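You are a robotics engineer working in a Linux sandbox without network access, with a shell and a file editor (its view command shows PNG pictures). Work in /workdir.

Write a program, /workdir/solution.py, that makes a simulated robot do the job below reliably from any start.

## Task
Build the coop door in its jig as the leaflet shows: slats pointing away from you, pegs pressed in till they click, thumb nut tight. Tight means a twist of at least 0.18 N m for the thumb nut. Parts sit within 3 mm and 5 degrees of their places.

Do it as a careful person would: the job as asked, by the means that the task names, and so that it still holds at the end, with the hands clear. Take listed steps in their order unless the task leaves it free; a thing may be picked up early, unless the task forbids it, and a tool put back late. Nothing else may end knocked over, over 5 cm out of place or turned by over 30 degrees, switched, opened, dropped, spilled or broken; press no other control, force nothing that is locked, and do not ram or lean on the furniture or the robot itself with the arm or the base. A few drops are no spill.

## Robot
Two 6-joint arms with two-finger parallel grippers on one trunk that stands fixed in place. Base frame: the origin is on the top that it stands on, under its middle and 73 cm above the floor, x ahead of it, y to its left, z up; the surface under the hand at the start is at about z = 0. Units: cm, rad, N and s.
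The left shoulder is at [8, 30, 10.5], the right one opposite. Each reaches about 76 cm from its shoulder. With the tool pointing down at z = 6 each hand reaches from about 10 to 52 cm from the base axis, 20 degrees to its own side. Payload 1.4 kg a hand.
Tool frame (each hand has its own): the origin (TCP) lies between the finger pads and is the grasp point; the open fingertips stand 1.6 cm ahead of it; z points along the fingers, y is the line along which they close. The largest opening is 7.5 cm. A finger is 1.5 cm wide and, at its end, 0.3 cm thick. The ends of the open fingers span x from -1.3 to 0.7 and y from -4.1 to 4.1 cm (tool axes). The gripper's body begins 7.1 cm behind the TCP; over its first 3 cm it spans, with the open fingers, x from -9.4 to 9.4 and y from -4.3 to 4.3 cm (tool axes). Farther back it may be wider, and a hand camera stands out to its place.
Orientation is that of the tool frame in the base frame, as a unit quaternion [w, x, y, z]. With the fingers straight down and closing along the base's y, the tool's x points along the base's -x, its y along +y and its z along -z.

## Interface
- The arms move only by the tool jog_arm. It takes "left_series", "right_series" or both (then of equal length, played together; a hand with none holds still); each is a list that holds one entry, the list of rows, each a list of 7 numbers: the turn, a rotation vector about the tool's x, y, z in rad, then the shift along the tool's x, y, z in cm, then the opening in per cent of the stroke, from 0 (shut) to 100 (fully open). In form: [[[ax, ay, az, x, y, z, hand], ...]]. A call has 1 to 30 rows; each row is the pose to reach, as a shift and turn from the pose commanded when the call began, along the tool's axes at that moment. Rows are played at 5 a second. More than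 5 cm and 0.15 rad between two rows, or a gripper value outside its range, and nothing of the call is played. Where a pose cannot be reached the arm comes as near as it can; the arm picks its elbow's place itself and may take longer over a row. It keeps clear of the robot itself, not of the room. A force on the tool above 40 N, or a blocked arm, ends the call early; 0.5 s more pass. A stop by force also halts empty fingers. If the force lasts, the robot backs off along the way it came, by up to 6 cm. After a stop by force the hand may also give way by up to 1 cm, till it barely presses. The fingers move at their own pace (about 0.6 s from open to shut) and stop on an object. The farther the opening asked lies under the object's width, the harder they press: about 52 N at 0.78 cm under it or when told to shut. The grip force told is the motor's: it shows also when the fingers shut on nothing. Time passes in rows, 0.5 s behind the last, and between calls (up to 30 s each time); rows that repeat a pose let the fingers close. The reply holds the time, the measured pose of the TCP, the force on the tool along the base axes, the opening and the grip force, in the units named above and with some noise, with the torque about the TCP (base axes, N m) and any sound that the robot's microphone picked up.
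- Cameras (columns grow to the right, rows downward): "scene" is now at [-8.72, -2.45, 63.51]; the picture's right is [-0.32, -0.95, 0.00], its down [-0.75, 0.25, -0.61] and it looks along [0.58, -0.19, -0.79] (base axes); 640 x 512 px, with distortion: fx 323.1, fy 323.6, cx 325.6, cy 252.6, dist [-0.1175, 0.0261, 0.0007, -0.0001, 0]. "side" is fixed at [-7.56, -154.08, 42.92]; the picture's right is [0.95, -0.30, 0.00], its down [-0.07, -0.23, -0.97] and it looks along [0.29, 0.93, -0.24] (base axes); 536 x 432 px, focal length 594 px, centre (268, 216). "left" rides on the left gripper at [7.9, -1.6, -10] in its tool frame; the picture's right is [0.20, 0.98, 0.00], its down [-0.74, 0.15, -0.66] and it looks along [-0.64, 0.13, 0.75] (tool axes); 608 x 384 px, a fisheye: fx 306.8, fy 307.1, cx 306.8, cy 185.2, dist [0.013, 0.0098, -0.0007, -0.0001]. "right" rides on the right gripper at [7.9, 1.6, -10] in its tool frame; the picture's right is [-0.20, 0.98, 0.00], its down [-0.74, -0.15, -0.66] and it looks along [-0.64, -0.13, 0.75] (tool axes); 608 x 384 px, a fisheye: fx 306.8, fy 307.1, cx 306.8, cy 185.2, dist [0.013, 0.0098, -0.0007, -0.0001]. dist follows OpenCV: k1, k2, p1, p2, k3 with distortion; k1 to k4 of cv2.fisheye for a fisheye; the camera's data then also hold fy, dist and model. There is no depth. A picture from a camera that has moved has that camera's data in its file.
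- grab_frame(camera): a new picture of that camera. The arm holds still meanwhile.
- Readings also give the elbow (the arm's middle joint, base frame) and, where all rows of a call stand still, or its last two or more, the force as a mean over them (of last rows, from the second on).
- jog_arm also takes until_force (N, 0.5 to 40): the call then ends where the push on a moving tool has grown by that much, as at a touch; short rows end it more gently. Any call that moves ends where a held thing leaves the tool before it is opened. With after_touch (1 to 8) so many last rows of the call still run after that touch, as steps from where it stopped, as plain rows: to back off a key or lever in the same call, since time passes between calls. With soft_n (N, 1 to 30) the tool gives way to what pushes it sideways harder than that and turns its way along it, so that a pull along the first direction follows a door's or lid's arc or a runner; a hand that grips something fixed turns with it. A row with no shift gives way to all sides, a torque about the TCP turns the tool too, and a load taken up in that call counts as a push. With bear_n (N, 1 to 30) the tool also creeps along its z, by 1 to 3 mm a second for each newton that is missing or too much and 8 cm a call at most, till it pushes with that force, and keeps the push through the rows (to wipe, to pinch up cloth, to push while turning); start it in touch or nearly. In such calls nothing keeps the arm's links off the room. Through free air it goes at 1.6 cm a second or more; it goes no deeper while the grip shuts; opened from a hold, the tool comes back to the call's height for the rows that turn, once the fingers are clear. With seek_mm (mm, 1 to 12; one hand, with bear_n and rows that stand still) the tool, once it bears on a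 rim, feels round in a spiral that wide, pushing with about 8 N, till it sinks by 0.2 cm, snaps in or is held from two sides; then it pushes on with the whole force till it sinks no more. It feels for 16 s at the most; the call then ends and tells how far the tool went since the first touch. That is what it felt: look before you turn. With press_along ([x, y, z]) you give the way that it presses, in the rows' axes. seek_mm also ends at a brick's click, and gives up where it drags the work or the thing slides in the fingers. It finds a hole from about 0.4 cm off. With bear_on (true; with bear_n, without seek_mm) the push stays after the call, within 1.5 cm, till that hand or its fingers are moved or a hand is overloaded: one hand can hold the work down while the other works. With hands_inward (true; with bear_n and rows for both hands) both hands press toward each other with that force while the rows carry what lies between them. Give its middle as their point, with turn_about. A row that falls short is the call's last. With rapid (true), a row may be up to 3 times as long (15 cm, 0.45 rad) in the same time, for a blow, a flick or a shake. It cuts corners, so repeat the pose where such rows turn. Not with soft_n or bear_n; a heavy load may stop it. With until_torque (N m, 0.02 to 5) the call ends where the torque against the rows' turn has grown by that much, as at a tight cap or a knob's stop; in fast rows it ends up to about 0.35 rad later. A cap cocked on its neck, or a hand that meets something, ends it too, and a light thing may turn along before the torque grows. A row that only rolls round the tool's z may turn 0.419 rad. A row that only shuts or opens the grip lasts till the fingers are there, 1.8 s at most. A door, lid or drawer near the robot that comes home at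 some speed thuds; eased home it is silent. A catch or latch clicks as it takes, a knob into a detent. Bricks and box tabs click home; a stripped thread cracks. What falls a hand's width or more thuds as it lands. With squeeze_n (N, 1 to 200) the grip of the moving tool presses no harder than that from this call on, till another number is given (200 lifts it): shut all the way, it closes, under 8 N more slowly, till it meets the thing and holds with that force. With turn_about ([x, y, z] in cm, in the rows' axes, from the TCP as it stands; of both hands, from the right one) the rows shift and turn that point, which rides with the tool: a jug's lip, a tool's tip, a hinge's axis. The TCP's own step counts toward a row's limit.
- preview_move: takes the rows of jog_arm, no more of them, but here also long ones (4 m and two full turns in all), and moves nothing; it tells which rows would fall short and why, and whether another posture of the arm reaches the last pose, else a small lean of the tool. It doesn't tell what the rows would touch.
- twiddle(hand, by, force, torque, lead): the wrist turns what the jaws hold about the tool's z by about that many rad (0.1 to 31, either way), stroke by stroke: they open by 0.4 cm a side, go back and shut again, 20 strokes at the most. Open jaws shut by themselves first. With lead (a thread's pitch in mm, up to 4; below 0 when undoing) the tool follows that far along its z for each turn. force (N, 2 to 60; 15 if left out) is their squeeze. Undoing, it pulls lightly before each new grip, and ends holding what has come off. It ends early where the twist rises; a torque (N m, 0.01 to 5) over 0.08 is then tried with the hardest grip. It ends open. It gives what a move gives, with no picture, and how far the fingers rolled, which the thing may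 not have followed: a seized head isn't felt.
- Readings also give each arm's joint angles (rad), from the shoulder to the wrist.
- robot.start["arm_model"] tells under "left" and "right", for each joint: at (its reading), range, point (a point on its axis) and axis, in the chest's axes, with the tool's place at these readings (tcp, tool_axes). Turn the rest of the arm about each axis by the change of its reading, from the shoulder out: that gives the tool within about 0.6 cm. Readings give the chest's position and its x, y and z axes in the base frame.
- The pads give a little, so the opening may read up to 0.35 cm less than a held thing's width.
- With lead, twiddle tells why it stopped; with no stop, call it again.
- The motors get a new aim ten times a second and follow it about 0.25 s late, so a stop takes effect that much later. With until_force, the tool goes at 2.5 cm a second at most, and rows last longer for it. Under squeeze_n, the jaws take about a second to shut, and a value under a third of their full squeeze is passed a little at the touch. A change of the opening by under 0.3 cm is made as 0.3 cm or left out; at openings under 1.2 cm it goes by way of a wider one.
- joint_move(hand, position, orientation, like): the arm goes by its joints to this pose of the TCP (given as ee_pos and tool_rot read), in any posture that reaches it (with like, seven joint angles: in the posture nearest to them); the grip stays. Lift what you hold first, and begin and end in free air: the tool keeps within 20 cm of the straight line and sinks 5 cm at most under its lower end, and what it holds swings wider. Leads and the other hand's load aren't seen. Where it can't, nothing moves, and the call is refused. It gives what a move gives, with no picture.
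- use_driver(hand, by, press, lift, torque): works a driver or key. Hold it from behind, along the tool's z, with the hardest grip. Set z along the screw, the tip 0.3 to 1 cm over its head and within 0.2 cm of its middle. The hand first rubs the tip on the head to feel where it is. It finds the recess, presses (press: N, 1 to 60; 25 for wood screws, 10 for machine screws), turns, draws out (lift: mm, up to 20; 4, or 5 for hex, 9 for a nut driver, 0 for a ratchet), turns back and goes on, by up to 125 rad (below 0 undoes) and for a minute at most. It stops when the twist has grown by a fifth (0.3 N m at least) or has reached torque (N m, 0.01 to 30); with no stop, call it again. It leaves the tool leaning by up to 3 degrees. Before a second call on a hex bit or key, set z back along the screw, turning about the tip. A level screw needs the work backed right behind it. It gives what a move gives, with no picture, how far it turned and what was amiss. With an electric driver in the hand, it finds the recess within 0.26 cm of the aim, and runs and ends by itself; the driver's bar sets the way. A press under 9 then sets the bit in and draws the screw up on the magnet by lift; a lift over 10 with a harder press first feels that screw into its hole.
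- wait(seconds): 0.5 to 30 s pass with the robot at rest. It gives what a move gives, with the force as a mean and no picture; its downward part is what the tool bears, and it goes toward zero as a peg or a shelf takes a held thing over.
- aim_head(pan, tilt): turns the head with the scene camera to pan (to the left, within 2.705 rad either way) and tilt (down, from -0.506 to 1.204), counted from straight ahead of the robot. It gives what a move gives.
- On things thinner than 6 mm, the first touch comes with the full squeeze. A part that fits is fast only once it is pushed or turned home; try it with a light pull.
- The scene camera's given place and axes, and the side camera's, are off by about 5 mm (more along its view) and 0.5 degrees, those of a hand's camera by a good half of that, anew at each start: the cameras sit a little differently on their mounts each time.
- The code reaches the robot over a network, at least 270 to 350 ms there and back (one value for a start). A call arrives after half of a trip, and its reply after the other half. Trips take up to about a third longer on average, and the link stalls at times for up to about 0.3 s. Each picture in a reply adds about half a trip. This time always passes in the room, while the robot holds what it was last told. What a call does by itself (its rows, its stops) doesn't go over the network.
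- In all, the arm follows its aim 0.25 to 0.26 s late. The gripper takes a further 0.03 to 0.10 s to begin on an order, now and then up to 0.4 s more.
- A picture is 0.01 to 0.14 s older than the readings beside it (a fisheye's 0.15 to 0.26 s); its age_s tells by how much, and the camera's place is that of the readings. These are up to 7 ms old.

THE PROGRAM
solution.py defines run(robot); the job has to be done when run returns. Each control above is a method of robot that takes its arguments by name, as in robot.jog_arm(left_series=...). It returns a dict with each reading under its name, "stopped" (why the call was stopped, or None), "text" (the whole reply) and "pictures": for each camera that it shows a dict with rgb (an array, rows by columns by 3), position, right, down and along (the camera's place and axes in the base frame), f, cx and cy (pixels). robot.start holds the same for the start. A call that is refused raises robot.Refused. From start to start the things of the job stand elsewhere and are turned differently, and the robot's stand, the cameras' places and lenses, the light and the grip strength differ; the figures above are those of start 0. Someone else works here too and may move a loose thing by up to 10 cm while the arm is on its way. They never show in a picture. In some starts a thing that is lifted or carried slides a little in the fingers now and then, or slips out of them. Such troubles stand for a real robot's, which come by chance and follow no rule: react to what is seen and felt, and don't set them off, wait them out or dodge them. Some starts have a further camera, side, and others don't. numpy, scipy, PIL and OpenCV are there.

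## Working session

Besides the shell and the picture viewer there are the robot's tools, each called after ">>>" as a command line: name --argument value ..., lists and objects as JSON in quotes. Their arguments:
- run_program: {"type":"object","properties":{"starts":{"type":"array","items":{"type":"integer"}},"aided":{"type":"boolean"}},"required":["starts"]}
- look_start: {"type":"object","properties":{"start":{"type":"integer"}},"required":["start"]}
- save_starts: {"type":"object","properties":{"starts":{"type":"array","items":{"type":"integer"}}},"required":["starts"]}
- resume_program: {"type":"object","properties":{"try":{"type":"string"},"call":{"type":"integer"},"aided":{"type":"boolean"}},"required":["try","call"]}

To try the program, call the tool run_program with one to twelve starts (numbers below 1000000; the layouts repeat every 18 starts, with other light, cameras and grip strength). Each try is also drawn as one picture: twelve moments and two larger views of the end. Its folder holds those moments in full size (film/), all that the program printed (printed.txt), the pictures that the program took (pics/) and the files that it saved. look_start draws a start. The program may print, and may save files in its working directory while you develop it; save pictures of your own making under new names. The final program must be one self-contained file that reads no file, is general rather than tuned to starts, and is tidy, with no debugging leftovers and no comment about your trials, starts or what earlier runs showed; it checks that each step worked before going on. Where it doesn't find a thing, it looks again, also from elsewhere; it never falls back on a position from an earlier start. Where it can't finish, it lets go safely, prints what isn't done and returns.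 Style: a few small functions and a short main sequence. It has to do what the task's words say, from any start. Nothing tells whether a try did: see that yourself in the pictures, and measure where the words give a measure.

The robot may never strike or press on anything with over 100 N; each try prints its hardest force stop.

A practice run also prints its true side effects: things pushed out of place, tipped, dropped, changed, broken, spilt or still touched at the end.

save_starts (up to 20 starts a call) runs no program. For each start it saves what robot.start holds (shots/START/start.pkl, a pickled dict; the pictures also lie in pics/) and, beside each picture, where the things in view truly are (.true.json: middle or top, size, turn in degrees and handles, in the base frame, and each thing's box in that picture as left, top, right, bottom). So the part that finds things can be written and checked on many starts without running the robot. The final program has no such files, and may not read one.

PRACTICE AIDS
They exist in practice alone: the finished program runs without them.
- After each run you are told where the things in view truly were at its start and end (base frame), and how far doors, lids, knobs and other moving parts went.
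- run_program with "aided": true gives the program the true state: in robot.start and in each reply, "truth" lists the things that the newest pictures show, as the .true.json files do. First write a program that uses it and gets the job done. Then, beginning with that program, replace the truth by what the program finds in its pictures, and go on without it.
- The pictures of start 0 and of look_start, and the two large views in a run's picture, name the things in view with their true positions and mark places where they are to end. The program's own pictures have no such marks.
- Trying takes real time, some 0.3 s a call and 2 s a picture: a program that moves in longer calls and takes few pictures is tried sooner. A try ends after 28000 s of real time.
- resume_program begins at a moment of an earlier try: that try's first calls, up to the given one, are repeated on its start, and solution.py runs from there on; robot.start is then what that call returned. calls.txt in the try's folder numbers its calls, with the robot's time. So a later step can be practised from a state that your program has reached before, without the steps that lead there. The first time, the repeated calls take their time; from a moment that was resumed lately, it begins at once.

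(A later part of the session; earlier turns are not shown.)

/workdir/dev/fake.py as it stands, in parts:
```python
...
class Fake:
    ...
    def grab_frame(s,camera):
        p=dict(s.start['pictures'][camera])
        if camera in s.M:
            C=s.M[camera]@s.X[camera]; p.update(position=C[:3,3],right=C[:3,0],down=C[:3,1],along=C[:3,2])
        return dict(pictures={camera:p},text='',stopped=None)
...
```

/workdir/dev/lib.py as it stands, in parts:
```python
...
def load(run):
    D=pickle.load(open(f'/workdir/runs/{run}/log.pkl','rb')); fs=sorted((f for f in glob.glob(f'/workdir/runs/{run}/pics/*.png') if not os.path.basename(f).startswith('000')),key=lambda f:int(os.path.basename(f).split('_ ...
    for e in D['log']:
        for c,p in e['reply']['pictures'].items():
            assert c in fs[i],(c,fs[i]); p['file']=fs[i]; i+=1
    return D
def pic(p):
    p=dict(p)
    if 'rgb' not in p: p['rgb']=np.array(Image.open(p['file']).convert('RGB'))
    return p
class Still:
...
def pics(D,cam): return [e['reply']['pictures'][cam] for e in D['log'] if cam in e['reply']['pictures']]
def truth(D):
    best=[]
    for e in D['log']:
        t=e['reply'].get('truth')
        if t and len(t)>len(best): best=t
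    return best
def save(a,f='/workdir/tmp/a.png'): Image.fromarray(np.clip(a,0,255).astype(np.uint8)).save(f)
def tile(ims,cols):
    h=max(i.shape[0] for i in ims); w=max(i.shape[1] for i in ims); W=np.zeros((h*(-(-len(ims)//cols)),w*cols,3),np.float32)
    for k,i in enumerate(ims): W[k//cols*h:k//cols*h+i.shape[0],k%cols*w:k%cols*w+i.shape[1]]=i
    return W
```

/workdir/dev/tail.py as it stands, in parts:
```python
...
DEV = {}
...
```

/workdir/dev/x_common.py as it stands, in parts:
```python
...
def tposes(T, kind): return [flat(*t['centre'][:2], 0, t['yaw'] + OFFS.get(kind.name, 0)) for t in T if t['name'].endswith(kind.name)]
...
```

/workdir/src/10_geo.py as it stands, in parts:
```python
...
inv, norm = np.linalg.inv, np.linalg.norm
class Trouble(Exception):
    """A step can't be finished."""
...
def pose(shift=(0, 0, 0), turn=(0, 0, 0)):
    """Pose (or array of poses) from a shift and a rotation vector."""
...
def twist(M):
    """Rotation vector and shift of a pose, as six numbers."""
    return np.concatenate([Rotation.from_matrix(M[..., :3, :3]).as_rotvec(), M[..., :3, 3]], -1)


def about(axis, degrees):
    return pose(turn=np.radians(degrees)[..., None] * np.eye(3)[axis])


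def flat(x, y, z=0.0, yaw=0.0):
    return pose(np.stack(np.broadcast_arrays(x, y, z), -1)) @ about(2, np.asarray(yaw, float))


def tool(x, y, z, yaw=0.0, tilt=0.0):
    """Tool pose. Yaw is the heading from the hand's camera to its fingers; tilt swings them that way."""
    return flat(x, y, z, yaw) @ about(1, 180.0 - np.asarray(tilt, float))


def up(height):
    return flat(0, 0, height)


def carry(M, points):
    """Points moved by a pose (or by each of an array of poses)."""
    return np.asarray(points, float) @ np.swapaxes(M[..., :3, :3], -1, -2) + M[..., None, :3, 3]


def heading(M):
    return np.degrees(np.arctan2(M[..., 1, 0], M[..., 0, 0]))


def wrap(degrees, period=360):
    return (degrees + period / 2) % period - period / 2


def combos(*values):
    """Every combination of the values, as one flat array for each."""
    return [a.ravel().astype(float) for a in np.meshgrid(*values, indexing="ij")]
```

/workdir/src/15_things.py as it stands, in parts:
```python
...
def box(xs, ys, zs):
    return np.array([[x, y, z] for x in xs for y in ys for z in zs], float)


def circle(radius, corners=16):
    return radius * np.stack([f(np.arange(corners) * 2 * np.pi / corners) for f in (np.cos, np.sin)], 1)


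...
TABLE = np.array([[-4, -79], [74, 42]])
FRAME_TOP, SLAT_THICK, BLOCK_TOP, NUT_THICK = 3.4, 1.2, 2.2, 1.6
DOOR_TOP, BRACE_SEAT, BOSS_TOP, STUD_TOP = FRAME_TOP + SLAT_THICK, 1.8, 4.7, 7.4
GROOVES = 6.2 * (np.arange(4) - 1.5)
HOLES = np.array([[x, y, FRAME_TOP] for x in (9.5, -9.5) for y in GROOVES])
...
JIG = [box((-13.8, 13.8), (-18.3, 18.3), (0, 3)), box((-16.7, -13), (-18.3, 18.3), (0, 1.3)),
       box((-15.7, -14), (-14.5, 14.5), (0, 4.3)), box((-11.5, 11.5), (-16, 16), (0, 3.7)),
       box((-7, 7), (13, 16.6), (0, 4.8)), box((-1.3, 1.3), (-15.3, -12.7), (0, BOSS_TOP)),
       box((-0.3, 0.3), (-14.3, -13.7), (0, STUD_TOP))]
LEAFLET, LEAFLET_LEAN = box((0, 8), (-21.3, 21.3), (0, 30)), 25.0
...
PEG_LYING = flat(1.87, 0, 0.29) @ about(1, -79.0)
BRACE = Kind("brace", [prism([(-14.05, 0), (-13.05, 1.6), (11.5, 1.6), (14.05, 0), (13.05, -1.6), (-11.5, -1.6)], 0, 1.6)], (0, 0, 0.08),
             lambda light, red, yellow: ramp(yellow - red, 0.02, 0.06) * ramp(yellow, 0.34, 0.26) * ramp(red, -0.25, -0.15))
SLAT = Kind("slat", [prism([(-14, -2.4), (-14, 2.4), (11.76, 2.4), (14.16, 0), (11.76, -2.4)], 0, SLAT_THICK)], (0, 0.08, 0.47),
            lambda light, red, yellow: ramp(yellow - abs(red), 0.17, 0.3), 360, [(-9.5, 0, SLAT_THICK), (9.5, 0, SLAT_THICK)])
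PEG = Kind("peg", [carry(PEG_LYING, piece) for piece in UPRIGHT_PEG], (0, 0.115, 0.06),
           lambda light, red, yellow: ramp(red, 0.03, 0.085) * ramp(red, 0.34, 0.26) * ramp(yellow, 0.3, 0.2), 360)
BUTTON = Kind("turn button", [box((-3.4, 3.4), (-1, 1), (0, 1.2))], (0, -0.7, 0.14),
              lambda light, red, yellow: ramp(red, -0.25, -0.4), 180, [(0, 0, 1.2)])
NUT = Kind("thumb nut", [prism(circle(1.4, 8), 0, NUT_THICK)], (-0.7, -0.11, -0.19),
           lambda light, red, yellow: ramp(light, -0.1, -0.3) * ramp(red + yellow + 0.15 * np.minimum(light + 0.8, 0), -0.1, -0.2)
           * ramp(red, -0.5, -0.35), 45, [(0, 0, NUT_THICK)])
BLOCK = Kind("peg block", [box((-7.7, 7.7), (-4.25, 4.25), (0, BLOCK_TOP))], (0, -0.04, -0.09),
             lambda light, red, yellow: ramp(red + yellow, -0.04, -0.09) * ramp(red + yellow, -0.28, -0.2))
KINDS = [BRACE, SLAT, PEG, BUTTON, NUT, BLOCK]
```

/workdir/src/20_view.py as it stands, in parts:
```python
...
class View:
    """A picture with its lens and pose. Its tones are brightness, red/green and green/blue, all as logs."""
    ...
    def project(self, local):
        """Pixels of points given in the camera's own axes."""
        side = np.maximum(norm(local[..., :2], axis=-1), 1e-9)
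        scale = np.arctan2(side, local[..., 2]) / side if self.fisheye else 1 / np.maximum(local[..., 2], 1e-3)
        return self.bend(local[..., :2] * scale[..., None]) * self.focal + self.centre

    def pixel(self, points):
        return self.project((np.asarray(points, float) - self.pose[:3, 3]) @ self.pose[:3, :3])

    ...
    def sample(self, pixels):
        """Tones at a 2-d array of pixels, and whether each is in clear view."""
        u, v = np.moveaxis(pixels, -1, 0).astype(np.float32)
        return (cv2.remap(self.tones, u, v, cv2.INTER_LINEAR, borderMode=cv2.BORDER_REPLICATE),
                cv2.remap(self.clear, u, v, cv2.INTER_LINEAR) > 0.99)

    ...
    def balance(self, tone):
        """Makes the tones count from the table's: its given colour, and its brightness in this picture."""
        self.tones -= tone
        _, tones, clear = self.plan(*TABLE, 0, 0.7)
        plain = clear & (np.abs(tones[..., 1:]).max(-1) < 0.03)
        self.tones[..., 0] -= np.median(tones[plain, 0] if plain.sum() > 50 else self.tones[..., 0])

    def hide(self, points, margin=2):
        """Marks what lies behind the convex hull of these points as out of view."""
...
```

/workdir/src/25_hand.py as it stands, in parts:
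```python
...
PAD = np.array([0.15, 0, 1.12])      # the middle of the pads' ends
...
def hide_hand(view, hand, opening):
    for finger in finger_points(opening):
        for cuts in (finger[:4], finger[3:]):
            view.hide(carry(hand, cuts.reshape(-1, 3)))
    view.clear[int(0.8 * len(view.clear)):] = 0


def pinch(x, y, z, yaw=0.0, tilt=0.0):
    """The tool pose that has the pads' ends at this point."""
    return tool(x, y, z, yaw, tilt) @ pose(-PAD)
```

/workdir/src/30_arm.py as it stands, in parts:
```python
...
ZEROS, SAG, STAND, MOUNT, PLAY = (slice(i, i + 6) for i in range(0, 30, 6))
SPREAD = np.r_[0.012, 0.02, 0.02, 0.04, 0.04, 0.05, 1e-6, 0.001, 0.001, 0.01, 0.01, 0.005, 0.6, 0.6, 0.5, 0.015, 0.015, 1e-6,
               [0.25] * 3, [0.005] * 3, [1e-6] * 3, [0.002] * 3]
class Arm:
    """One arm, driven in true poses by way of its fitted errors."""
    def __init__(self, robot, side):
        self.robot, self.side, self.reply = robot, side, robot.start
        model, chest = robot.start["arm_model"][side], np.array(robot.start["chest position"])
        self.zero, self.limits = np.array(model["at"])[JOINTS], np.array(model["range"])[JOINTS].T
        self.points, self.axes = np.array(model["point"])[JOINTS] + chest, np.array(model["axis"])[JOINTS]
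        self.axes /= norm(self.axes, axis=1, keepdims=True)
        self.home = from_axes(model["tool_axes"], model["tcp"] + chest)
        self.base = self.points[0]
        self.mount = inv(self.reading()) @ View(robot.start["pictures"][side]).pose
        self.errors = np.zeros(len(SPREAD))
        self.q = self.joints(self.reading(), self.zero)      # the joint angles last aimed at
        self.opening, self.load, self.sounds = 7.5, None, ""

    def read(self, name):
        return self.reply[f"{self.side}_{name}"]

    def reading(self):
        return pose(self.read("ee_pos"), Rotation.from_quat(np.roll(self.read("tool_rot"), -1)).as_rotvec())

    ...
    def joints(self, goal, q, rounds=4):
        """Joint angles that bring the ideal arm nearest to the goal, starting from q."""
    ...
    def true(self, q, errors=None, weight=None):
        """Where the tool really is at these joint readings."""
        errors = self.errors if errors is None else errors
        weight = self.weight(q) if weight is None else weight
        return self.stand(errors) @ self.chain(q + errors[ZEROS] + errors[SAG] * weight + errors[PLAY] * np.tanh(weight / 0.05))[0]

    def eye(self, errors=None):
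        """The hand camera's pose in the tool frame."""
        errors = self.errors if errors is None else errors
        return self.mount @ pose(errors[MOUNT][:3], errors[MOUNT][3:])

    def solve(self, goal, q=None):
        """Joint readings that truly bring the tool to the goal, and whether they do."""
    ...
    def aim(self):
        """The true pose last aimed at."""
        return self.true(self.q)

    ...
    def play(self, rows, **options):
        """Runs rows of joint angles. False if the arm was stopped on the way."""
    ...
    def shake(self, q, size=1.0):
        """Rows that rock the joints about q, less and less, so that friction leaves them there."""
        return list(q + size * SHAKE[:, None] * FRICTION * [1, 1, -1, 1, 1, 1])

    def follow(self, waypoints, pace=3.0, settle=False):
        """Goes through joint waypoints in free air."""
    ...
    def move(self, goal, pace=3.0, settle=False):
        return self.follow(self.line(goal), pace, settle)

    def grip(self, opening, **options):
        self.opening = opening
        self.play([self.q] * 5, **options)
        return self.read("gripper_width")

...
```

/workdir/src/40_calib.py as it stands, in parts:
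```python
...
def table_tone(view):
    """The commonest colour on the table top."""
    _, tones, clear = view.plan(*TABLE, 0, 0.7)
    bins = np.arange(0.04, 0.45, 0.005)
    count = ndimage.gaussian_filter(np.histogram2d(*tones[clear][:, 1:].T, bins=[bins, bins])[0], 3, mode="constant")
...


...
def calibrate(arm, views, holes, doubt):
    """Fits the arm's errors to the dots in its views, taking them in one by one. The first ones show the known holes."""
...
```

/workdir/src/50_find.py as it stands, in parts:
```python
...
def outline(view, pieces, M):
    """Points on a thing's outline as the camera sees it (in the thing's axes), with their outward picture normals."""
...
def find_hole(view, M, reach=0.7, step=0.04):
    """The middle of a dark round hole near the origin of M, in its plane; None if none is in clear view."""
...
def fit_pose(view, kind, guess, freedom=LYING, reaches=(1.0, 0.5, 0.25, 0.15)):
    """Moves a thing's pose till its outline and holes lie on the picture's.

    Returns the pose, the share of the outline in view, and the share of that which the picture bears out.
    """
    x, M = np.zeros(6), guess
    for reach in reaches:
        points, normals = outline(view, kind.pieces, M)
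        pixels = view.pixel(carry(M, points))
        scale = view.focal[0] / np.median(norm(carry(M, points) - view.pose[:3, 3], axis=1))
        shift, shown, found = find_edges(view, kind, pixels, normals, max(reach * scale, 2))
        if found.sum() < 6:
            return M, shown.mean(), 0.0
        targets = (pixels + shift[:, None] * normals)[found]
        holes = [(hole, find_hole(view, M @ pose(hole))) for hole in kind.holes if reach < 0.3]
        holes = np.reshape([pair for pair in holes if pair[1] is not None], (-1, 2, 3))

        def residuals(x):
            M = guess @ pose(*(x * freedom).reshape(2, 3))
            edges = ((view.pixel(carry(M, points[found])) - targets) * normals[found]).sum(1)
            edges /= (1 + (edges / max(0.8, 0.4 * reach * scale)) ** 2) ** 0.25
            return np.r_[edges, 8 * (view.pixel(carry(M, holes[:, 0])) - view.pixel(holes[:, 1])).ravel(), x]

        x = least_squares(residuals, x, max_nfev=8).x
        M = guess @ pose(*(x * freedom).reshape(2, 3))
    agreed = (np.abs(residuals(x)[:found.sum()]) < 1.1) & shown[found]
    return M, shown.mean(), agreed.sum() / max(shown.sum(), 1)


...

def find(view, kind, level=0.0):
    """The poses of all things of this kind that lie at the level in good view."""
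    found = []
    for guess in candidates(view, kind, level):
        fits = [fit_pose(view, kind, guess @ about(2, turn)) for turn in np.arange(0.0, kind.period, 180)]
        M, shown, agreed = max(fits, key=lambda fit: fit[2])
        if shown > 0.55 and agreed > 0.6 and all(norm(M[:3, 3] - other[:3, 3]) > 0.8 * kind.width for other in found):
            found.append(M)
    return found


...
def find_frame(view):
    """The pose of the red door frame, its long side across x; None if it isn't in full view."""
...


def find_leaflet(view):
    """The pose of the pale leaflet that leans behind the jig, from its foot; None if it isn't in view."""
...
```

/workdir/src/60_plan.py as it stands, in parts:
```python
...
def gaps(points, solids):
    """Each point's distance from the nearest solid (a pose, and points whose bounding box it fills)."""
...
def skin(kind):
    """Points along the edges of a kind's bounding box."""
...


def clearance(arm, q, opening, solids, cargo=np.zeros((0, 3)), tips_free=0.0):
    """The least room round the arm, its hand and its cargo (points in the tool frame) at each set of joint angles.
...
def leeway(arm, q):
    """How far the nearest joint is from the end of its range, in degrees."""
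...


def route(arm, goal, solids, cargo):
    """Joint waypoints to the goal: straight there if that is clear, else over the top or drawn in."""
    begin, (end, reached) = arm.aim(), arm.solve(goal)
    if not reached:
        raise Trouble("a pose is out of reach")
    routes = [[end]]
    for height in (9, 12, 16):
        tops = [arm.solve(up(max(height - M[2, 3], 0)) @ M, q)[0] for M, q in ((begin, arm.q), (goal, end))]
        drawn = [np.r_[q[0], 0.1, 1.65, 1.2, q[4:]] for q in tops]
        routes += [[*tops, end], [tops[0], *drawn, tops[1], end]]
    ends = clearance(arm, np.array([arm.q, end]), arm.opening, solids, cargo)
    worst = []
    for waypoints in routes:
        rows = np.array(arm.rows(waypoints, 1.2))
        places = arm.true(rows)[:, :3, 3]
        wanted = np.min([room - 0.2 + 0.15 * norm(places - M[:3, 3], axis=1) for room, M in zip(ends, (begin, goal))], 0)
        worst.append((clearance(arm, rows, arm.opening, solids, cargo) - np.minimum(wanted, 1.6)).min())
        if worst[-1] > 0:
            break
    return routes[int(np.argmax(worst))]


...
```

View /workdir/tmp/a.png

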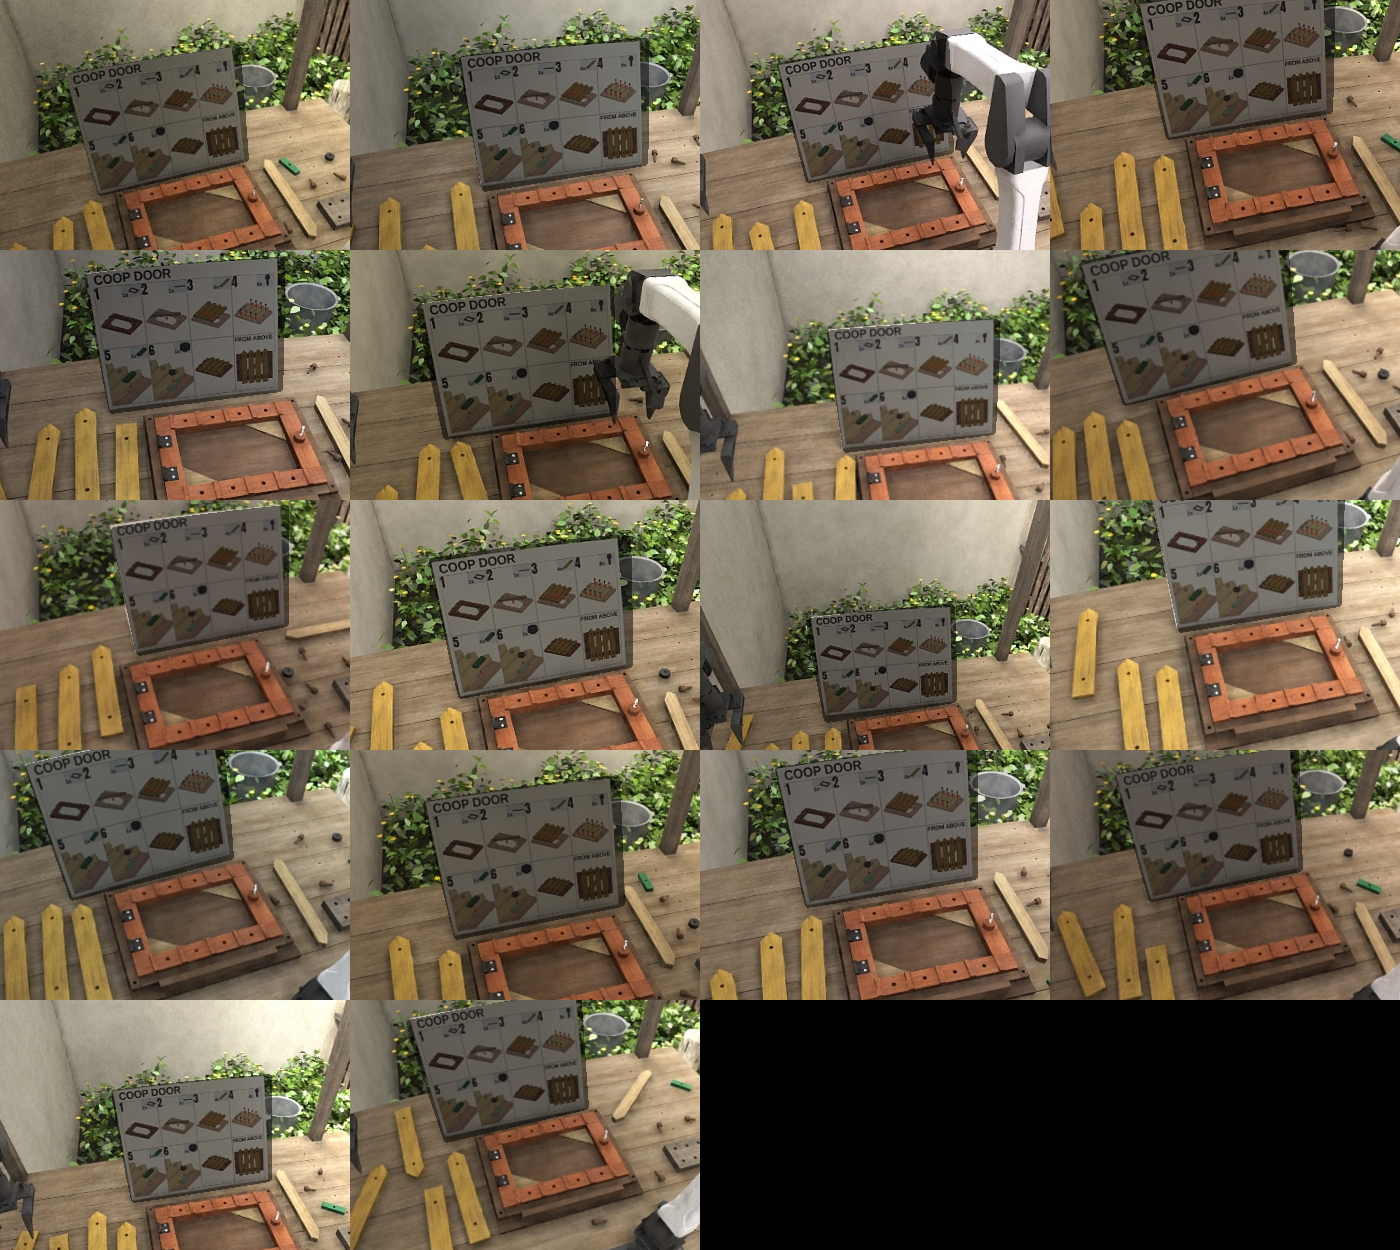

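```bash
cd /workdir && python3 - <<'E'
def sub(f,a,b):
    s=open(f).read(); assert a in s,(f,a); open(f,'w').write(s.replace(a,b,1))
f='src/50_find.py'
sub(f,'''    agreed = (np.abs(residuals(x)[:found.sum()]) < 1.1) & shown[found]
    return M, shown.mean(), agreed.sum() / max(shown.sum(), 1)
''','''    found[found] = np.abs(residuals(x)[:found.sum()]) < 1.1
    ends = np.abs(points[:, 1]) < 0.47 * kind.width
    agreed = [(found & shown & part).sum() / max((shown & part).sum(), 1) for part in (True, ends)]
    return M, min(shown.mean(), 2 * shown[ends].mean()), min(agreed[0], agreed[1] + 0.15)
''')
sub(f,'''        if shown > 0.55 and agreed > 0.6 and all(norm(M[:3, 3] - other[:3, 3]) > 0.8 * kind.width for other in found):
            found.append(M)
    return found
''','''        bored = kind is not NUT or find_hole(view, M @ up(NUT_THICK), 0.3) is not None
        if shown > 0.55 and agreed > 0.6 and bored and not any(same(kind, M, other) for other in found):
            found.append(M)
    return found
''')
sub(f,'def find(view','''def same(kind, M, other):
    """Whether two things of a kind can't lie at both of these poses."""
    x, y, z = np.abs((inv(M) @ other)[:3, 3])
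    return x < 0.6 * kind.length and y < 0.8 * kind.width and z < 1


def find(view''')
f='src/30_arm.py'
sub(f,"0.6, 0.6, 0.5, 0.015","2, 2, 0.8, 0.015")
sub(f,'''        self.mount = inv(self.reading()) @ View(robot.start["pictures"][side]).pose
''','''        self.lens = View(robot.start["pictures"][side])
        self.mount = inv(self.reading()) @ self.lens.pose
        hide_hand(self.lens, self.reading(), 7.5)
''')
sub(f,'''self.opening, self.load, self.sounds = 7.5, None, ""''','''self.opening, self.tone, self.sounds = 7.5, None, ""''')
sub(f,'''    def grip(self''','''    def settle(self, goal, pace=1.5, within=0.1):
        """Comes to rest at the goal, in free air. Returns how far off it is."""
        for _ in range(2):
            self.move(goal, pace, True)
            off = norm((self.where() - goal)[:3, 3])
            if not within < off < 0.6:
                break
        return off

    def grip(self''')
f='src/60_plan.py'; s=open(f).read()
s=s[:s.index('def route(')]+'''def route(arm, end, solids, cargo):
    """Joint waypoints to the joint angles 'end': straight there if that is clear, else over the top or drawn in."""
    ends = np.array([arm.q, end])
    poses, routes, worst = arm.true(ends), [[end]], []
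    for height in (9, 12, 16):
        tops = arm.solve(up(np.maximum(height - poses[:, 2, 3], 0)) @ poses, ends)[0]
        drawn = [np.r_[q[0], 0.1, 1.6, 1.1, q[4:]] for q in tops]
        routes += [[*tops, end], [tops[0], *drawn, tops[1], end]]
    rooms = clearance(arm, ends, arm.opening, solids, cargo)
    for waypoints in routes:
        rows = np.array(arm.rows(waypoints, 1.2))
        wanted = (rooms - 0.2 + 0.15 * norm(arm.true(rows)[:, None, :3, 3] - poses[:, :3, 3], axis=2)).min(1)
        worst.append((clearance(arm, rows, arm.opening, solids, cargo) - np.minimum(wanted, 2)).min())
        if worst[-1] > 0:
            break
    return routes[int(np.argmax(worst))]


def rate(arm, tools, opening, solids):
    """How good each tool pose is to work at: room round it (1 cm counts in full) and joint range. Below 0 is unfit."""
    q, reached = arm.solve(tools)
    above, also = arm.solve(up(HOVER) @ tools, q)
    score, good = np.full(len(tools), -9.0), reached & also
    if good.any():
        room = clearance(arm, q[good], opening, solids, tips_free=0.9)
        room = np.minimum(room, clearance(arm, (q + above)[good] / 2, opening, solids))
        score[good] = np.minimum(room, 1) - np.clip(1 - np.minimum(leeway(arm, q), leeway(arm, above))[good] / 12, 0, 1) * 0.3
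    return score


def grips(places, height, yaws, tilts, leans=0):
    """Tool poses, in a thing's axes, for every mix of places along it, yaws, tilts and leans."""
    x, yaw, tilt, lean = combos(places, yaws, tilts, leans)
    return flat(x, 0, height + abs(lean) / 120, yaw) @ about(0, lean) @ pinch(0, 0, 0, 0, tilt)


HOVER = 3.5
HEAD = carry(PEG_LYING, [[0, 0, 3.2]])[0]
# The grips with which each kind is built in, best first, and those that only serve to lay it down elsewhere.
WORK_GRIPS = {BRACE: grips(0, 0.9, [0, 180], [15, 25, 5]), SLAT: grips(-4, 0.8, 0, [15, 8, 22]),
              PEG: grips(HEAD[0], HEAD[2], 0, 42), NUT: grips(0, 1.05, np.arange(22.5, 360, 45), 0),
              BUTTON: np.r_[grips(1.7, 0.8, 0, [10, 0, 20]), grips(-1.7, 0.8, 180, [10, 0, 20])]}
SPARE_GRIPS = {BRACE: grips([0, -3, 3, -6, 6], 0.95, [0, 180], [0, 20, 35, -15]),
               SLAT: grips([0, -3, 3, -6, 6], 0.9, [0, 180], [0, 20, 35]),
               PEG: grips(HEAD[0], HEAD[2], [0, 180, 20, -20, 160, -160, 40, -40, 140, -140], [0, 15, -20, 30, 44], [0, -20, 20]),
               NUT: grips(0, 0.95, np.arange(22.5, 360, 45), [0, 20, -20, 35, 44]),
               BUTTON: grips([0, -2, 2], 0.9, [0, 180, 25, -25, 155, -155], [0, 20, -20, 35, 44])}
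SPARE_GRIPS[BUTTON] = np.r_[SPARE_GRIPS[BUTTON], grips(0, 0.9, [90, -90], [0, 20, 35, 44])]


def span(kind, grip):
    """How wide a kind is between the fingers of a grip."""
    part = kind.pieces[0] if kind.length < 5 else box((-0.7, 0.7), (-kind.width / 2, kind.width / 2), (0, 1))
    return np.ptp(part @ grip[:3, 1]) if abs(grip[0, 1]) < 0.95 else kind.length


class Plan:
    """How to take a thing: the arm, the grip in the thing's axes, the opening, and the spot to lay it at, if any."""

    def __init__(self, score, arm=None, grip=None, opening=None, spot=None):
        self.score, self.arm, self.grip, self.opening, self.spot = score, arm, grip, opening, spot


def plan_grip(arm, kind, M, solids):
    """The best work grip on a thing at M."""
    work, opening = WORK_GRIPS[kind], kind.width + 1.3
    score = rate(arm, M @ work, opening, solids) - np.linspace(0, 0.03, len(work))
    return Plan(score.max(), arm, work[score.argmax()], opening)


def free_spots(arm, kind, solids):
    """Free places on the table where the arm could take such a thing with a work grip, and their scores."""
    bearing, radius, turn = combos(np.arange(-100, 91, 5), np.arange(22, 46, 3), np.arange(-90, 91, 30 if kind.length < 9 else 15))
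    spots = flat(*(arm.base[:2, None] + radius * [np.cos(np.radians(bearing)), np.sin(np.radians(bearing))]), 0, bearing + turn)
    points = carry(spots, skin(kind))
    inland = np.minimum(points[..., :2] - TABLE[0], TABLE[1] - points[..., :2]).min((1, 2)) - 4
    room = np.minimum(gaps(points, solids).min(1), inland)
    keep = np.argsort(np.random.default_rng(0).random(len(room)) - np.minimum(room, 3.5))[:min(500, (room > 1).sum())]
    worth = np.minimum(room[keep] / 3, rate(arm, spots[keep] @ WORK_GRIPS[kind][0], kind.width + 1.3, solids))
    return spots[keep][worth > 0.3], worth[worth > 0.3]


def plan_relay(arms, kind, M, solids):
    """The best way to move a thing from M to a spot from which the first arm can build it in."""
    (spots, worth), spare, best = free_spots(arms[0], kind, solids), SPARE_GRIPS[kind], Plan(-9)
    spans = np.round([span(kind, grip) for grip in spare], 1)
    awkward = (np.abs(spare[:, 0, 1]) * 0.6 * (kind is not NUT) + np.abs(spare[:, 2, 1]) * 0.6 + (1 + spare[:, 2, 2]) / 2
               + np.abs(carry(spare, [PAD])[:, 0, 0] - HEAD[0] * (kind is PEG)) / 30)
    for arm, margin in [(arm, margin) for arm in arms for margin in (1.3, 0.6) if len(spots)]:
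        openings, taking = np.minimum(spans + margin + (arm.side == "left"), 7.5), np.zeros(len(spare))
        for opening in np.unique(openings):
            taking[openings == opening] = rate(arm, M @ spare[openings == opening], opening, solids)
        taking = np.minimum(taking, margin - 0.3) - awkward
        for i in np.argsort(-taking)[:12]:
            if taking[i] > best.score + 0.05:
                laying = np.minimum(rate(arm, spots @ spare[i], openings[i], solids), worth)
                score = taking[i] + np.minimum(laying - 0.5, 0) + 0.2 * (laying - 1) - norm(spots[:, :2, 3] - M[:2, 3], axis=1) / 300
                best = max(best, Plan(score.max(), arm, spare[i], openings[i], spots[score.argmax()]), key=lambda plan: plan.score)
    return best


def lookouts(arm, points, solids, near):
    """Joint angles from which the hand's camera shows the points: close, steep and like the tool pose 'near' first."""
    yaw, tilt, slant, far = combos(np.arange(0, 360, 20), [-15, 0, 20, 40], [15, 27, 40], [16, 20, 25, 31])
    aims = arm.mount[:3, 3] * [1, 0, 1] + far[:, None] * np.c_[-np.sin(np.radians(slant)), 0 * far, np.cos(np.radians(slant))]
    tools = tool(*points.mean(0), yaw, tilt) @ pose(-aims)
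    shown = arm.lens.sample(arm.lens.project(carry(inv(tools @ arm.eye()), points)))[1].mean(1)
    score = 4 * shown - far / 20 - np.maximum(tilt + slant - 20, 0) / 50 - norm((tools - near)[:, :3, :3], axis=(1, 2)) / 4
    q, reached = arm.solve(tools)
    score, q = score[reached], q[reached]
    if len(q):
        score += 5 * np.minimum(clearance(arm, q, 7.5, solids) - 1.8, 0)
    return q[np.argsort(-score)]


'''
open(f,'w').write(s)
E
cat > src/70_bench.py <<'E'
# ---------------------------------------------------------------- the bench: what lies where

POLE, FOOT, FOOT_PLATE = box((-5, 5), (-5, 5), (0, 50)), box((-4.5, 4.5), (-4.5, 4.5), (0, 15)), box((-4, 4), (-10, 10), (0, 0.4))
PARKED = {"left": [0, -0.3, 1.6, 0.6, 1.57, 0], "right": [-1.3, -0.3, 1.6, 0.6, 1.57, 0]}
# Views for measuring an arm and searching the table: bearing and distance from its foot, height, yaw from the bearing, tilt.
FRAME_VIEWS = [(4, -7, 14, -20, 0), (4, -5, 14, 0, 12), (8, -3, 12, -60, 0), (-5, -3, 12, 70, 0), (0, -1, 12, -95, -25),
               (5, 2, 12, 95, -35), (0, 3, 12, 0, 38)]      # bearing and distance count from the frame's
TABLE_VIEWS = {"right": [(-12, 24, 14, 0, 0), (-20, 42, 13, 0, 20), (-28, 32, 12, -80, 0), (-35, 46, 13, 0, 30), (-38, 24, 13, 0, 5),
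                         (-48, 38, 12, 70, 25), (-55, 42, 13, 0, 15), (-62, 24, 14, 0, 0), (-75, 32, 12, -80, 20), (-82, 36, 12, 0, 30),
                         (-92, 24, 13, 0, 0), (-60, 26, 12, 90, 0), (-20, 22, 12, -90, 0), (30, 22, 13, 90, 0)],
               "left": [(-20, 24, 14, 0, 5), (-35, 30, 14, 0, 0), (-5, 22, 14, 0, 0), (-5, 36, 12, 0, 30), (-10, 42, 13, 0, 10),
                        (-20, 36, 13, -70, 0), (-12, 30, 11, -95, -10), (-30, 26, 13, 60, 10), (-28, 40, 10, 20, 40), (-42, 36, 13, 0, 0)]}


class Thing:
    """A loose thing, where it was last seen and from how far."""

    def __init__(self, kind, M, distance=99.0):
        self.kind, self.pose, self.distance = kind, M, distance


class Bench:
    def __init__(self, robot):
        self.robot, self.things, self.frame = robot, [], None
        self.right, self.left = self.arms = Arm(robot, "right"), Arm(robot, "left")
        self.fixed = [(flat(0, 0), POLE)] + [(flat(*arm.base[:2]), part) for arm in self.arms for part in (FOOT, FOOT_PLATE)]

    def all(self, kind):
        return [thing for thing in self.things if thing.kind is kind]

    def solids(self, but=None):
        return self.fixed + [(thing.pose, piece) for thing in self.things if thing is not but for piece in thing.kind.pieces]

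    def go(self, arm, end, cargo=np.zeros((0, 3)), settle=False):
        """Takes an arm to joint angles, after parking the other one."""
        other = self.left if arm is self.right else self.right
        if end is not PARKED[arm.side]:
            self.park(other)
        for _ in range(3):
            if arm.follow(route(arm, end, self.solids(), cargo), settle=settle):
                return
            arm.move(up(3) @ arm.aim(), 1.0)
        raise Trouble(f"the {arm.side} arm's way is blocked")

    def travel(self, arm, goal, cargo=np.zeros((0, 3)), settle=False):
        self.go(arm, arm.solve(goal)[0], cargo, settle)

    def park(self, arm):
        if np.abs(arm.q - PARKED[arm.side]).max() > 0.05:
            self.go(arm, PARKED[arm.side])

    def snap(self, arm):
        view = arm.snap()
        view.balance(arm.tone)
        hide_hand(view, view.pose @ inv(arm.eye()), arm.read("gripper_width"))
        return view

    def notice(self, view, kinds):
        """Brings the list of things up to date with a picture. Returns those it shows."""
        shown = []
        for M, corners in self.fixed:
            view.hide(carry(M, corners))
        for kind in kinds:
            for M in find(view, kind):
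                new = Thing(kind, M, norm(M[:3, 3] - view.pose[:3, 3]))
                old = [thing for thing in self.all(kind) if thing not in shown and same(kind, M, thing.pose)]
                closer = [thing for thing in old if thing.distance < 0.75 * new.distance and norm((thing.pose - M)[:3, 3]) < 1.5]
                shown.append(closer[0] if closer else new)
                self.things = [thing for thing in self.things if thing not in old] + shown[-1:]
            for thing in self.all(kind):
                middle = 0.6 * skin(kind) + 0.4 * kind.points.mean(0)
                tones, clear = view.sample(view.pixel(carry(thing.pose, middle))[None])
                near = norm(thing.pose[:3, 3] - view.pose[:3, 3]) < 1.7 * view.pose[2, 3]
                if thing not in shown and near and clear.mean() > 0.9 and kind.likeness(*tones[0].T).mean() < 0.15:
                    self.things.remove(thing)
        return shown

    def overview(self, pan=-0.25, tilt=0.92):
        """A picture of the head's camera, with the arms out of the way."""
        for arm in self.arms:
            self.park(arm)
        self.robot.aim_head(pan=pan, tilt=tilt)
        view = View(self.robot.grab_frame(camera="scene")["pictures"]["scene"])
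        view.balance(table_tone(view))
        return view

    def find_jig(self):
        for pan, tilt in ((-0.25, 0.92), (-0.5, 0.8), (0, 1.0)):
            view = self.overview(pan, tilt)
            frame, leaflet = find_frame(view), find_leaflet(view)
            if frame is not None and leaflet is not None:
                self.frame = frame
                self.fixed += [(frame, part) for part in JIG] + [(leaflet, LEAFLET)]
                return self.notice(view, [BRACE, SLAT, BLOCK])
        raise Trouble("the frame and the leaflet aren't to be seen")

    def tour(self, arm, stations):
        """Pictures of the hand's camera from stations round the arm's foot."""
        arm.opening = 7.5
        for bearing, radius, height, yaw, tilt in stations:
            x, y = arm.base[:2] + radius * np.array([np.cos(np.radians(bearing)), np.sin(np.radians(bearing))])
            q, reached = arm.solve(tool(x, y, height, bearing + yaw, tilt))
            if reached and clearance(arm, q[None], 7.5, self.fixed)[0] > 2:
                self.go(arm, q, settle=True)
                yield arm.snap()

    def measure(self, arm, stations, holes, doubt):
        """Fits an arm's errors on a tour of the stations. Returns the tour's pictures."""
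        views = list(self.tour(arm, stations))
        arm.tone = np.median([table_tone(view) for view in views], 0)
        for view in views:
            view.balance(arm.tone)
        DEV[arm.side] = calibrate(arm, views, holes, doubt), arm.errors      # DEV
        for view in views:
            hide_hand(view, view.pose @ inv(arm.eye()), 7.5)
        return views

    def survey(self):
        """Finds the jig and the parts, and measures both arms' errors."""
        self.find_jig()
        holes = np.concatenate([carry(thing.pose, SLAT.holes) for thing in self.all(SLAT)])
        for view in self.measure(self.left, TABLE_VIEWS["left"], holes, 0.7):
            self.notice(view, [SLAT])
        x, y = self.frame[:2, 3] - self.right.base[:2]
        stations = list(np.add(FRAME_VIEWS, [np.degrees(np.arctan2(y, x)), np.hypot(x, y), 0, 0, 0])) + TABLE_VIEWS["right"]
        for view in self.measure(self.right, stations, carry(self.frame, HOLES), 0.03):
            self.notice(view, [PEG, BUTTON, NUT, BLOCK])

    def search(self, kind):
        """Looks all over the table for a kind of thing."""
        self.notice(self.overview(), [BRACE, SLAT, BUTTON])
        for arm in self.arms:
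            for view in self.tour(arm, TABLE_VIEWS[arm.side]) if not self.all(kind) else []:
                view.balance(arm.tone)
                hide_hand(view, view.pose @ inv(arm.eye()), 7.5)
                self.notice(view, KINDS)
                if self.all(kind):
                    return

    def look(self, arm, thing, near):
        """Looks at a thing from close by. Returns it as it lies now, or None if it is gone."""
        arm.opening = 7.5
        stations = lookouts(arm, carry(thing.pose, skin(thing.kind)), self.solids(), near)
        for _ in range(3):
            if len(stations):
                self.go(arm, stations[0], settle=True)
                thing.distance = 99.0
                shown = [new for new in self.notice(self.snap(arm), KINDS if arm is self.right else [SLAT]) if new.kind is thing.kind]
                apart = [norm((new.pose - thing.pose)[:3, 3]) for new in shown]
                if shown and min(apart) < 0.4 * thing.kind.length + 1:
                    return shown[int(np.argmin(apart))]
                if thing not in self.things:
                    return None
                stations = stations[np.abs(stations - stations[0]).max(1) > 0.5]
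        self.things.remove(thing)


E
cat > src/75_carry.py <<'E'
# ---------------------------------------------------------------- taking and carrying

class Held:
    """A thing in a hand: its pose in the tool frame, and the opening at which it was gripped."""

    def __init__(self, arm, kind, M):
        self.arm, self.kind, self.pose, self.width = arm, kind, M, arm.read("gripper_width")

    def there(self):
        return abs(self.arm.read("gripper_width") - self.width) < 0.3 * self.width

    def tool_for(self, goal):
        """The tool pose that puts the thing at the goal."""
        return goal @ inv(self.pose)

    def where(self):
        return self.arm.where() @ self.pose


class Lost(Exception):
    """The thing has left the hand, or has to be taken anew."""


def pick(bench, thing, plan):
    """Grips a thing and lifts it."""
    arm, grip = plan.arm, thing.pose @ plan.grip
    arm.opening = plan.opening
    bench.travel(arm, up(HOVER) @ grip)
    if arm.settle(grip, within=0.15) < 0.6:
        arm.grip(0)
        held = Held(arm, thing.kind, inv(plan.grip) @ pose(thing.pose[:3, :3].T @ (grip - arm.where())[:3, 3] * [1, 0, 1]))
        print('   pick', thing.kind.name, thing.pose[:2, 3], round(heading(thing.pose)), 'score %.2f' % plan.score, 'off', (arm.where() - grip)[:3, 3], 'width', held.width)      # DEV
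        if 0.75 * thing.kind.width - 0.2 < held.width < plan.opening - 0.15:
            bench.things.remove(thing)
            arm.move(up(HOVER) @ grip, 1.2)
            if held.there():
                return held
        arm.grip(plan.opening)
    arm.move(up(HOVER) @ grip, 1.2)
    raise Lost


def bring(bench, held, goal, settle=True):
    """Carries a thing to a pose in free air."""
    bench.travel(held.arm, held.tool_for(goal), carry(held.pose, skin(held.kind)), settle)
    if not held.there():
        raise Lost


def let_go(held, margin=1.0):
    held.arm.grip(min(held.width + margin, 7.5))
    held.arm.move(up(HOVER) @ held.arm.aim(), 1.2)


def lay(bench, held, spot):
    """Puts a thing down on the table."""
    bring(bench, held, up(HOVER) @ spot, False)
    held.arm.move(held.tool_for(up(0.05) @ spot), 1.0, True)
    bench.things.append(Thing(held.kind, spot))
    let_go(held, 1.4)


def make_plan(bench, thing):
    solids = bench.solids(thing)
    plan = plan_grip(bench.right, thing.kind, thing.pose, solids)
    arms = bench.arms if thing.pose[1, 3] > 0 else [bench.right]
    return plan if plan.score > 0.25 else plan_relay(arms, thing.kind, thing.pose, solids)


def choose(bench, kind):
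    """The thing of a kind to take next, and how: one that can be built in as it lies, else the easiest to move."""
    things = sorted(bench.all(kind), key=lambda thing: norm(thing.pose[:2, 3] - bench.frame[:2, 3]))
    direct = [plan_grip(bench.right, kind, thing.pose, bench.solids(thing)).score > 0.25 for thing in things]
    plans = []
    for thing in [thing for thing, fit in zip(things, direct) if fit] or things:
        plans.append((thing, make_plan(bench, thing)))
        if plans[-1][1].score > 0.25:
            break
    return max(plans, key=lambda pair: pair[1].score)


def fetch(bench, kind):
    """Takes a thing of this kind in a work grip, after laying it down more handily where that is needed."""
    for _ in range(8):
        if not bench.all(kind):
            bench.search(kind)
        if not bench.all(kind):
            raise Trouble(f"no {kind.name} is to be found")
        thing, first = choose(bench, kind)
        if first.score < -1.5:
            raise Trouble(f"the {kind.name} is out of reach")
        thing = bench.look(first.arm, thing, thing.pose @ first.grip)
        plan = make_plan(bench, thing) if thing else None
        if plan and plan.arm is first.arm:
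            held = pick(bench, thing, plan)
            if plan.spot is None:
                return held
            lay(bench, held, plan.spot)
    raise Lost


def check_hold(bench, held, freedom, reaches=(1.0, 0.5, 0.25, 0.15)):
    """Measures how the thing sits in the hand. Returns the picture."""
    view = bench.snap(held.arm)
    hand = view.pose @ inv(held.arm.eye())
    M, shown, agreed = fit_pose(view, held.kind, hand @ held.pose, np.array(freedom), reaches)
    print('   hold', held.kind.name, 'shown %.2f agreed %.2f' % (shown, agreed), twist(inv(hand @ held.pose) @ M) * [57.3, 57.3, 57.3, 1, 1, 1])      # DEV
    if agreed > 0.5:
        held.pose = inv(hand) @ M
    return view


E
cat > src/80_steps.py <<'E'
# ---------------------------------------------------------------- the steps

def glide(held, goals, pace=0.5, rock=0.0):
    """Takes a held thing through poses, whatever it touches, and then rocks it there. Returns where it is from the last."""
    arm = held.arm
    rows = arm.rows(arm.solve(held.tool_for(np.array(goals)), arm.q)[0], pace)
    arm.play(rows + (arm.shake(rows[-1], rock) if rock else rows[-1:]))
    off = (inv(goals[-1]) @ held.where())[:3, 3]
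    print('   glide', off, np.degrees(twist(inv(goals[-1]) @ held.where())[:3]), 'F', arm.read('wrist_force'), arm.read('ft_torque'), arm.read('gripper_width'))      # DEV
    return off


def fit_brace(bench):
    """Sets the brace's far end into its corner, then lowers the other."""
    held = fetch(bench, BRACE)
    seats = bench.frame @ flat(0, 0, BRACE_SEAT, np.array([-58.0, 122.0]))
    seat = seats[rate(held.arm, held.tool_for(up(3) @ seats), 3.2, bench.solids()).argmax()]
    bring(bench, held, up(4) @ seat)
    check_hold(bench, held, [1.5, 0.1, 0.3, 0, 0.08, 0.01])
    way = -np.sign(held.pose[0, 0])
    tip = flat(way * BRACE.length / 2, 0)

    def slanted(ahead, height, pitch, yaw=0.0):
        return seat @ tip @ flat(way * ahead, 0, height, yaw) @ about(1, way * pitch) @ inv(tip)

    held.arm.settle(held.tool_for(slanted(-0.6, 0.5, 4.5)))
    glide(held, [slanted(0.25, 0.4, 4.5)], rock=0.6)
    glide(held, [slanted(0.2, 0.15, 2.5), slanted(0.1, 0, 0)], rock=0.6)
    let_go(held)


def fit_slat(bench, groove):
    """Lays a slat into its groove and draws it back against the stop."""
    held, seat = fetch(bench, SLAT), bench.frame @ flat(0, groove, FRAME_TOP)
    bring(bench, held, up(2.5) @ seat)
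    check_hold(bench, held, [1.5, 0.1, 0.3, 0, 0.08, 0.01])
    held.arm.settle(held.tool_for(seat @ flat(0.3, 0, 0.7)))
    glide(held, [seat @ flat(0.3, 0, -0.03)], rock=0.6)
    glide(held, [seat @ flat(-0.12, 0, -0.03)], rock=0.6)
    let_go(held, 0.9)
    bench.fixed += [(seat, piece) for piece in SLAT.pieces]


def persist(step, *args):
    """Does a step, anew where its part gets lost on the way."""
    for _ in range(5):
        try:
            return step(*args)
        except Lost:
            print('   LOST')      # DEV
    raise Trouble("a part keeps getting away")


E
cat > dev/e3.py <<'E'
np.set_printoptions(suppress=True, linewidth=200, precision=2)
def report(bench, tag):
    v = bench.robot.grab_frame(camera='right')
    print(tag, len(bench.robot.log), [(t['name'][-5:], t['centre'], t['yaw'], t['tilt']) for t in v.get('truth') or [] if abs(t['centre'][0] - 37) < 14 and abs(t['centre'][1] + 19) < 16])
    keep(bench)
def keep(bench):
    import copy
    DEV.setdefault('states', {})[len(bench.robot.log)] = dict(frame=bench.frame, fixed=list(bench.fixed), things=[(KINDS.index(t.kind), t.pose, t.distance) for t in bench.things],
        arms=[dict(errors=a.errors, q=a.q, opening=a.opening, tone=a.tone, reply={k: v for k, v in a.reply.items() if k != 'pictures'}) for a in bench.arms])
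def run(robot):
    bench = Bench(robot); bench.survey(); keep(bench)
    for a in bench.arms: m = DEV[a.side][0][2]; print(a.side, len(m), np.percentile(m, [50, 90]), np.degrees(a.errors[:6]), a.errors[12:15])
    print('frame', bench.frame[:2, 3], len(robot.log))
    for t in bench.things: print('  ', t.kind.name, t.pose[:2, 3], round(heading(t.pose)), round(t.distance))
    persist(fit_brace, bench); report(bench, 'brace')
    for g in GROOVES: persist(fit_slat, bench, g); report(bench, 'slat')
E
cat > tmp/f4.py <<'E'
exec(open('/workdir/dev/lib.py').read()); DEV={}
exec(open('/workdir/dev/x_common.py').read())
for run in sys.argv[1:]:
    D=load(run); b=Bench(Still(D['start'])); t0=time.time()
    def overview(*a):
        v=View(pic(pics(D,'scene')[0])); v.balance(table_tone(v)); return v
    def tour(a,st):
        for p in pics(D,a.side):
            v=View(pic(p)); v.q=a.solve(v.pose@inv(a.mount))[0]; v.q=a.joints(v.pose@inv(a.mount),v.q); yield v
    b.overview=overview; b.tour=tour; b.survey(); T=truth(D)
    print(run,'%.0f s'%(time.time()-t0),'frame',b.frame[:2,3]); sh=b.frame[:2,3]-[37,-19]
    for a in b.arms: m = DEV[a.side][0][2]; print(a.side, len(m), np.percentile(m, [50, 90]), np.degrees(a.errors[:6]), a.errors[12:15])
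    for k in KINDS:
        TP=tposes(T,k); out=[]
        for t in b.all(k):
            d=[norm(t.pose[:2,3]-sh-M[:2,3]) for M in TP]; i=np.argmin(d); out.append('%.1f/%d'%(d[i],wrap(heading(t.pose)-heading(TP[i]),k.period))+(str(t.pose[:2,3]) if d[i]>1.5 else ''))
        print('  ',k.name,len(out),'of',len(TP),out)
E
export OMP_NUM_THREADS=1; (timeout 550 python3 tmp/f4.py 009_start2 009_start16 > tmp/o1.txt 2>&1 &  timeout 550 python3 tmp/f4.py 009_start8 009_start17 > tmp/o2.txt 2>&1; wait); cat tmp/o1.txt tmp/o2.txt
```

```text
009_start2 24 s frame [ 37.75 -18.62]
right 118 [0.3  0.57] [ 0.53 -0.05 -0.22  0.42  1.84  1.02] [ 0.94  0.6  -0.38]
left 49 [0.29 0.51] [ 0.    0.    0.14 -1.32  0.62  2.12] [ 0.44 -0.11 -0.35]
   brace 0 of 1 []
   slat 4 of 4 ['0.5/0', '0.4/0', '0.4/0', '0.4/0']
   peg 25 of 8 ['12.5/-138[ 47.12 -41.74]', '18.0/175[ 63.86 -38.11]', '0.1/0', '29.4/6[ 67.77 -27.34]', '31.4/-148[ 71.56 -27.17]', '33.9/12[ 65.01 -21.53]', '41.0/-127[56.63 -8.78]', '24.1/-19[ 65.66 -32.19]', '28.2/142[ 64.56 -27.45]', '40.0/47[ 62.63 -14.78]', '26.6/5[ 65.12 -29.27]', '13.2/-148[ 52.09 -41.4 ]', '12.7/-142[ 55.34 -41.41]', '32.2/20[ 67.63 -24.24]', '35.4/-137[ 72.18 -22.91]', '29.2/23[ 62.26 -25.74]', '20.2/14[ 62.74 -35.26]', '30.8/-142[ 65.2 -24.9]', '35.9/-1[ 65.13 -19.55]', '24.1/-173[ 69.79 -34.74]', '0.1/0', '0.0/0', '0.0/2', '0.1/-1', '0.0/-2']
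   turn button 1 of 1 ['0.1/0']
   thumb nut 1 of 1 ['0.1/0']
   peg block 1 of 1 ['0.9/0']
009_start16 25 s frame [ 36.5 -19. ]
right 107 [0.27 0.61] [-0.02  0.77 -0.44 -1.27 -0.42  5.29] [-1.13 -0.42 -0.39]
left 65 [0.79 2.84] [ 0.    0.33 -2.78  9.01  0.46  5.25] [ 0.   -0.   -1.54]
   brace 2 of 1 ['0.4/1', '34.0/0[ 45.77 -77.04]']
   slat 4 of 4 ['2.1/0[36.63 12.52]', '2.1/0[30.96  5.42]', '2.0/0[30.17 21.31]', '2.1/0[33.58 33.43]']
   peg 14 of 8 ['45.5/166[45.21  9.17]', '9.1/-54[ 52.41 -41.87]', '8.2/-46[ 48.99 -41.87]', '0.1/-78', '2.4/-175[ 49.05 -47.73]', '0.1/1', '0.1/0', '6.0/-69[ 50.38 -44.44]', '0.0/2', '0.2/0', '0.1/0', '0.1/0', '0.1/0', '2.3/173[ 11.48 -23.51]']
   turn button 1 of 1 ['0.1/1']
   thumb nut 1 of 1 ['0.1/3']
   peg block 1 of 1 ['0.3/0']
Traceback (most recent call last):
  File "/workdir/tmp/f4.py", line 10, in <module>
    b.overview=overview; b.tour=tour; b.survey(); T=truth(D)
                                      ~~~~~~~~^^
  File "/workdir/src/70_bench.py", line 121, in survey
    holes = np.concatenate([carry(thing.pose, SLAT.holes) for thing in self.all(SLAT)])
ValueError: need at least one array to concatenate
```

```bash
cd /workdir && cat > tmp/f5.py <<'E'
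exec(open('/workdir/dev/lib.py').read()); DEV={}
ims=[]
for run in ('009_start2','009_start16','009_start8','009_start17'):
    D=load(run); b=Bench(Still(D['start'])); v=View(pic(pics(D,'scene')[0])); v.balance(table_tone(v)); b.overview=lambda *a:v; b.find_jig()
    im=v.rgb*(.5+.5*v.clear[...,None])
    for t in b.things:
        for u,w in v.pixel(carry(t.pose,outline(v,t.kind.pieces,t.pose)[0])): cv2.circle(im,(int(u),int(w)),1,(0,255,0))
    print(b.fixed[-1][0][:2,3],[t.kind.name for t in b.things]); ims.append(im)
save(tile(ims,2))
E
python3 tmp/f5.py
```

```text
[  6.5  -48.62] ['slat']
[ 55.75 -19.  ] ['brace', 'brace', 'slat', 'peg block']
[ 56.   -27.25] ['brace', 'peg block']
[ 54.25 -14.62] ['brace', 'peg block']
```

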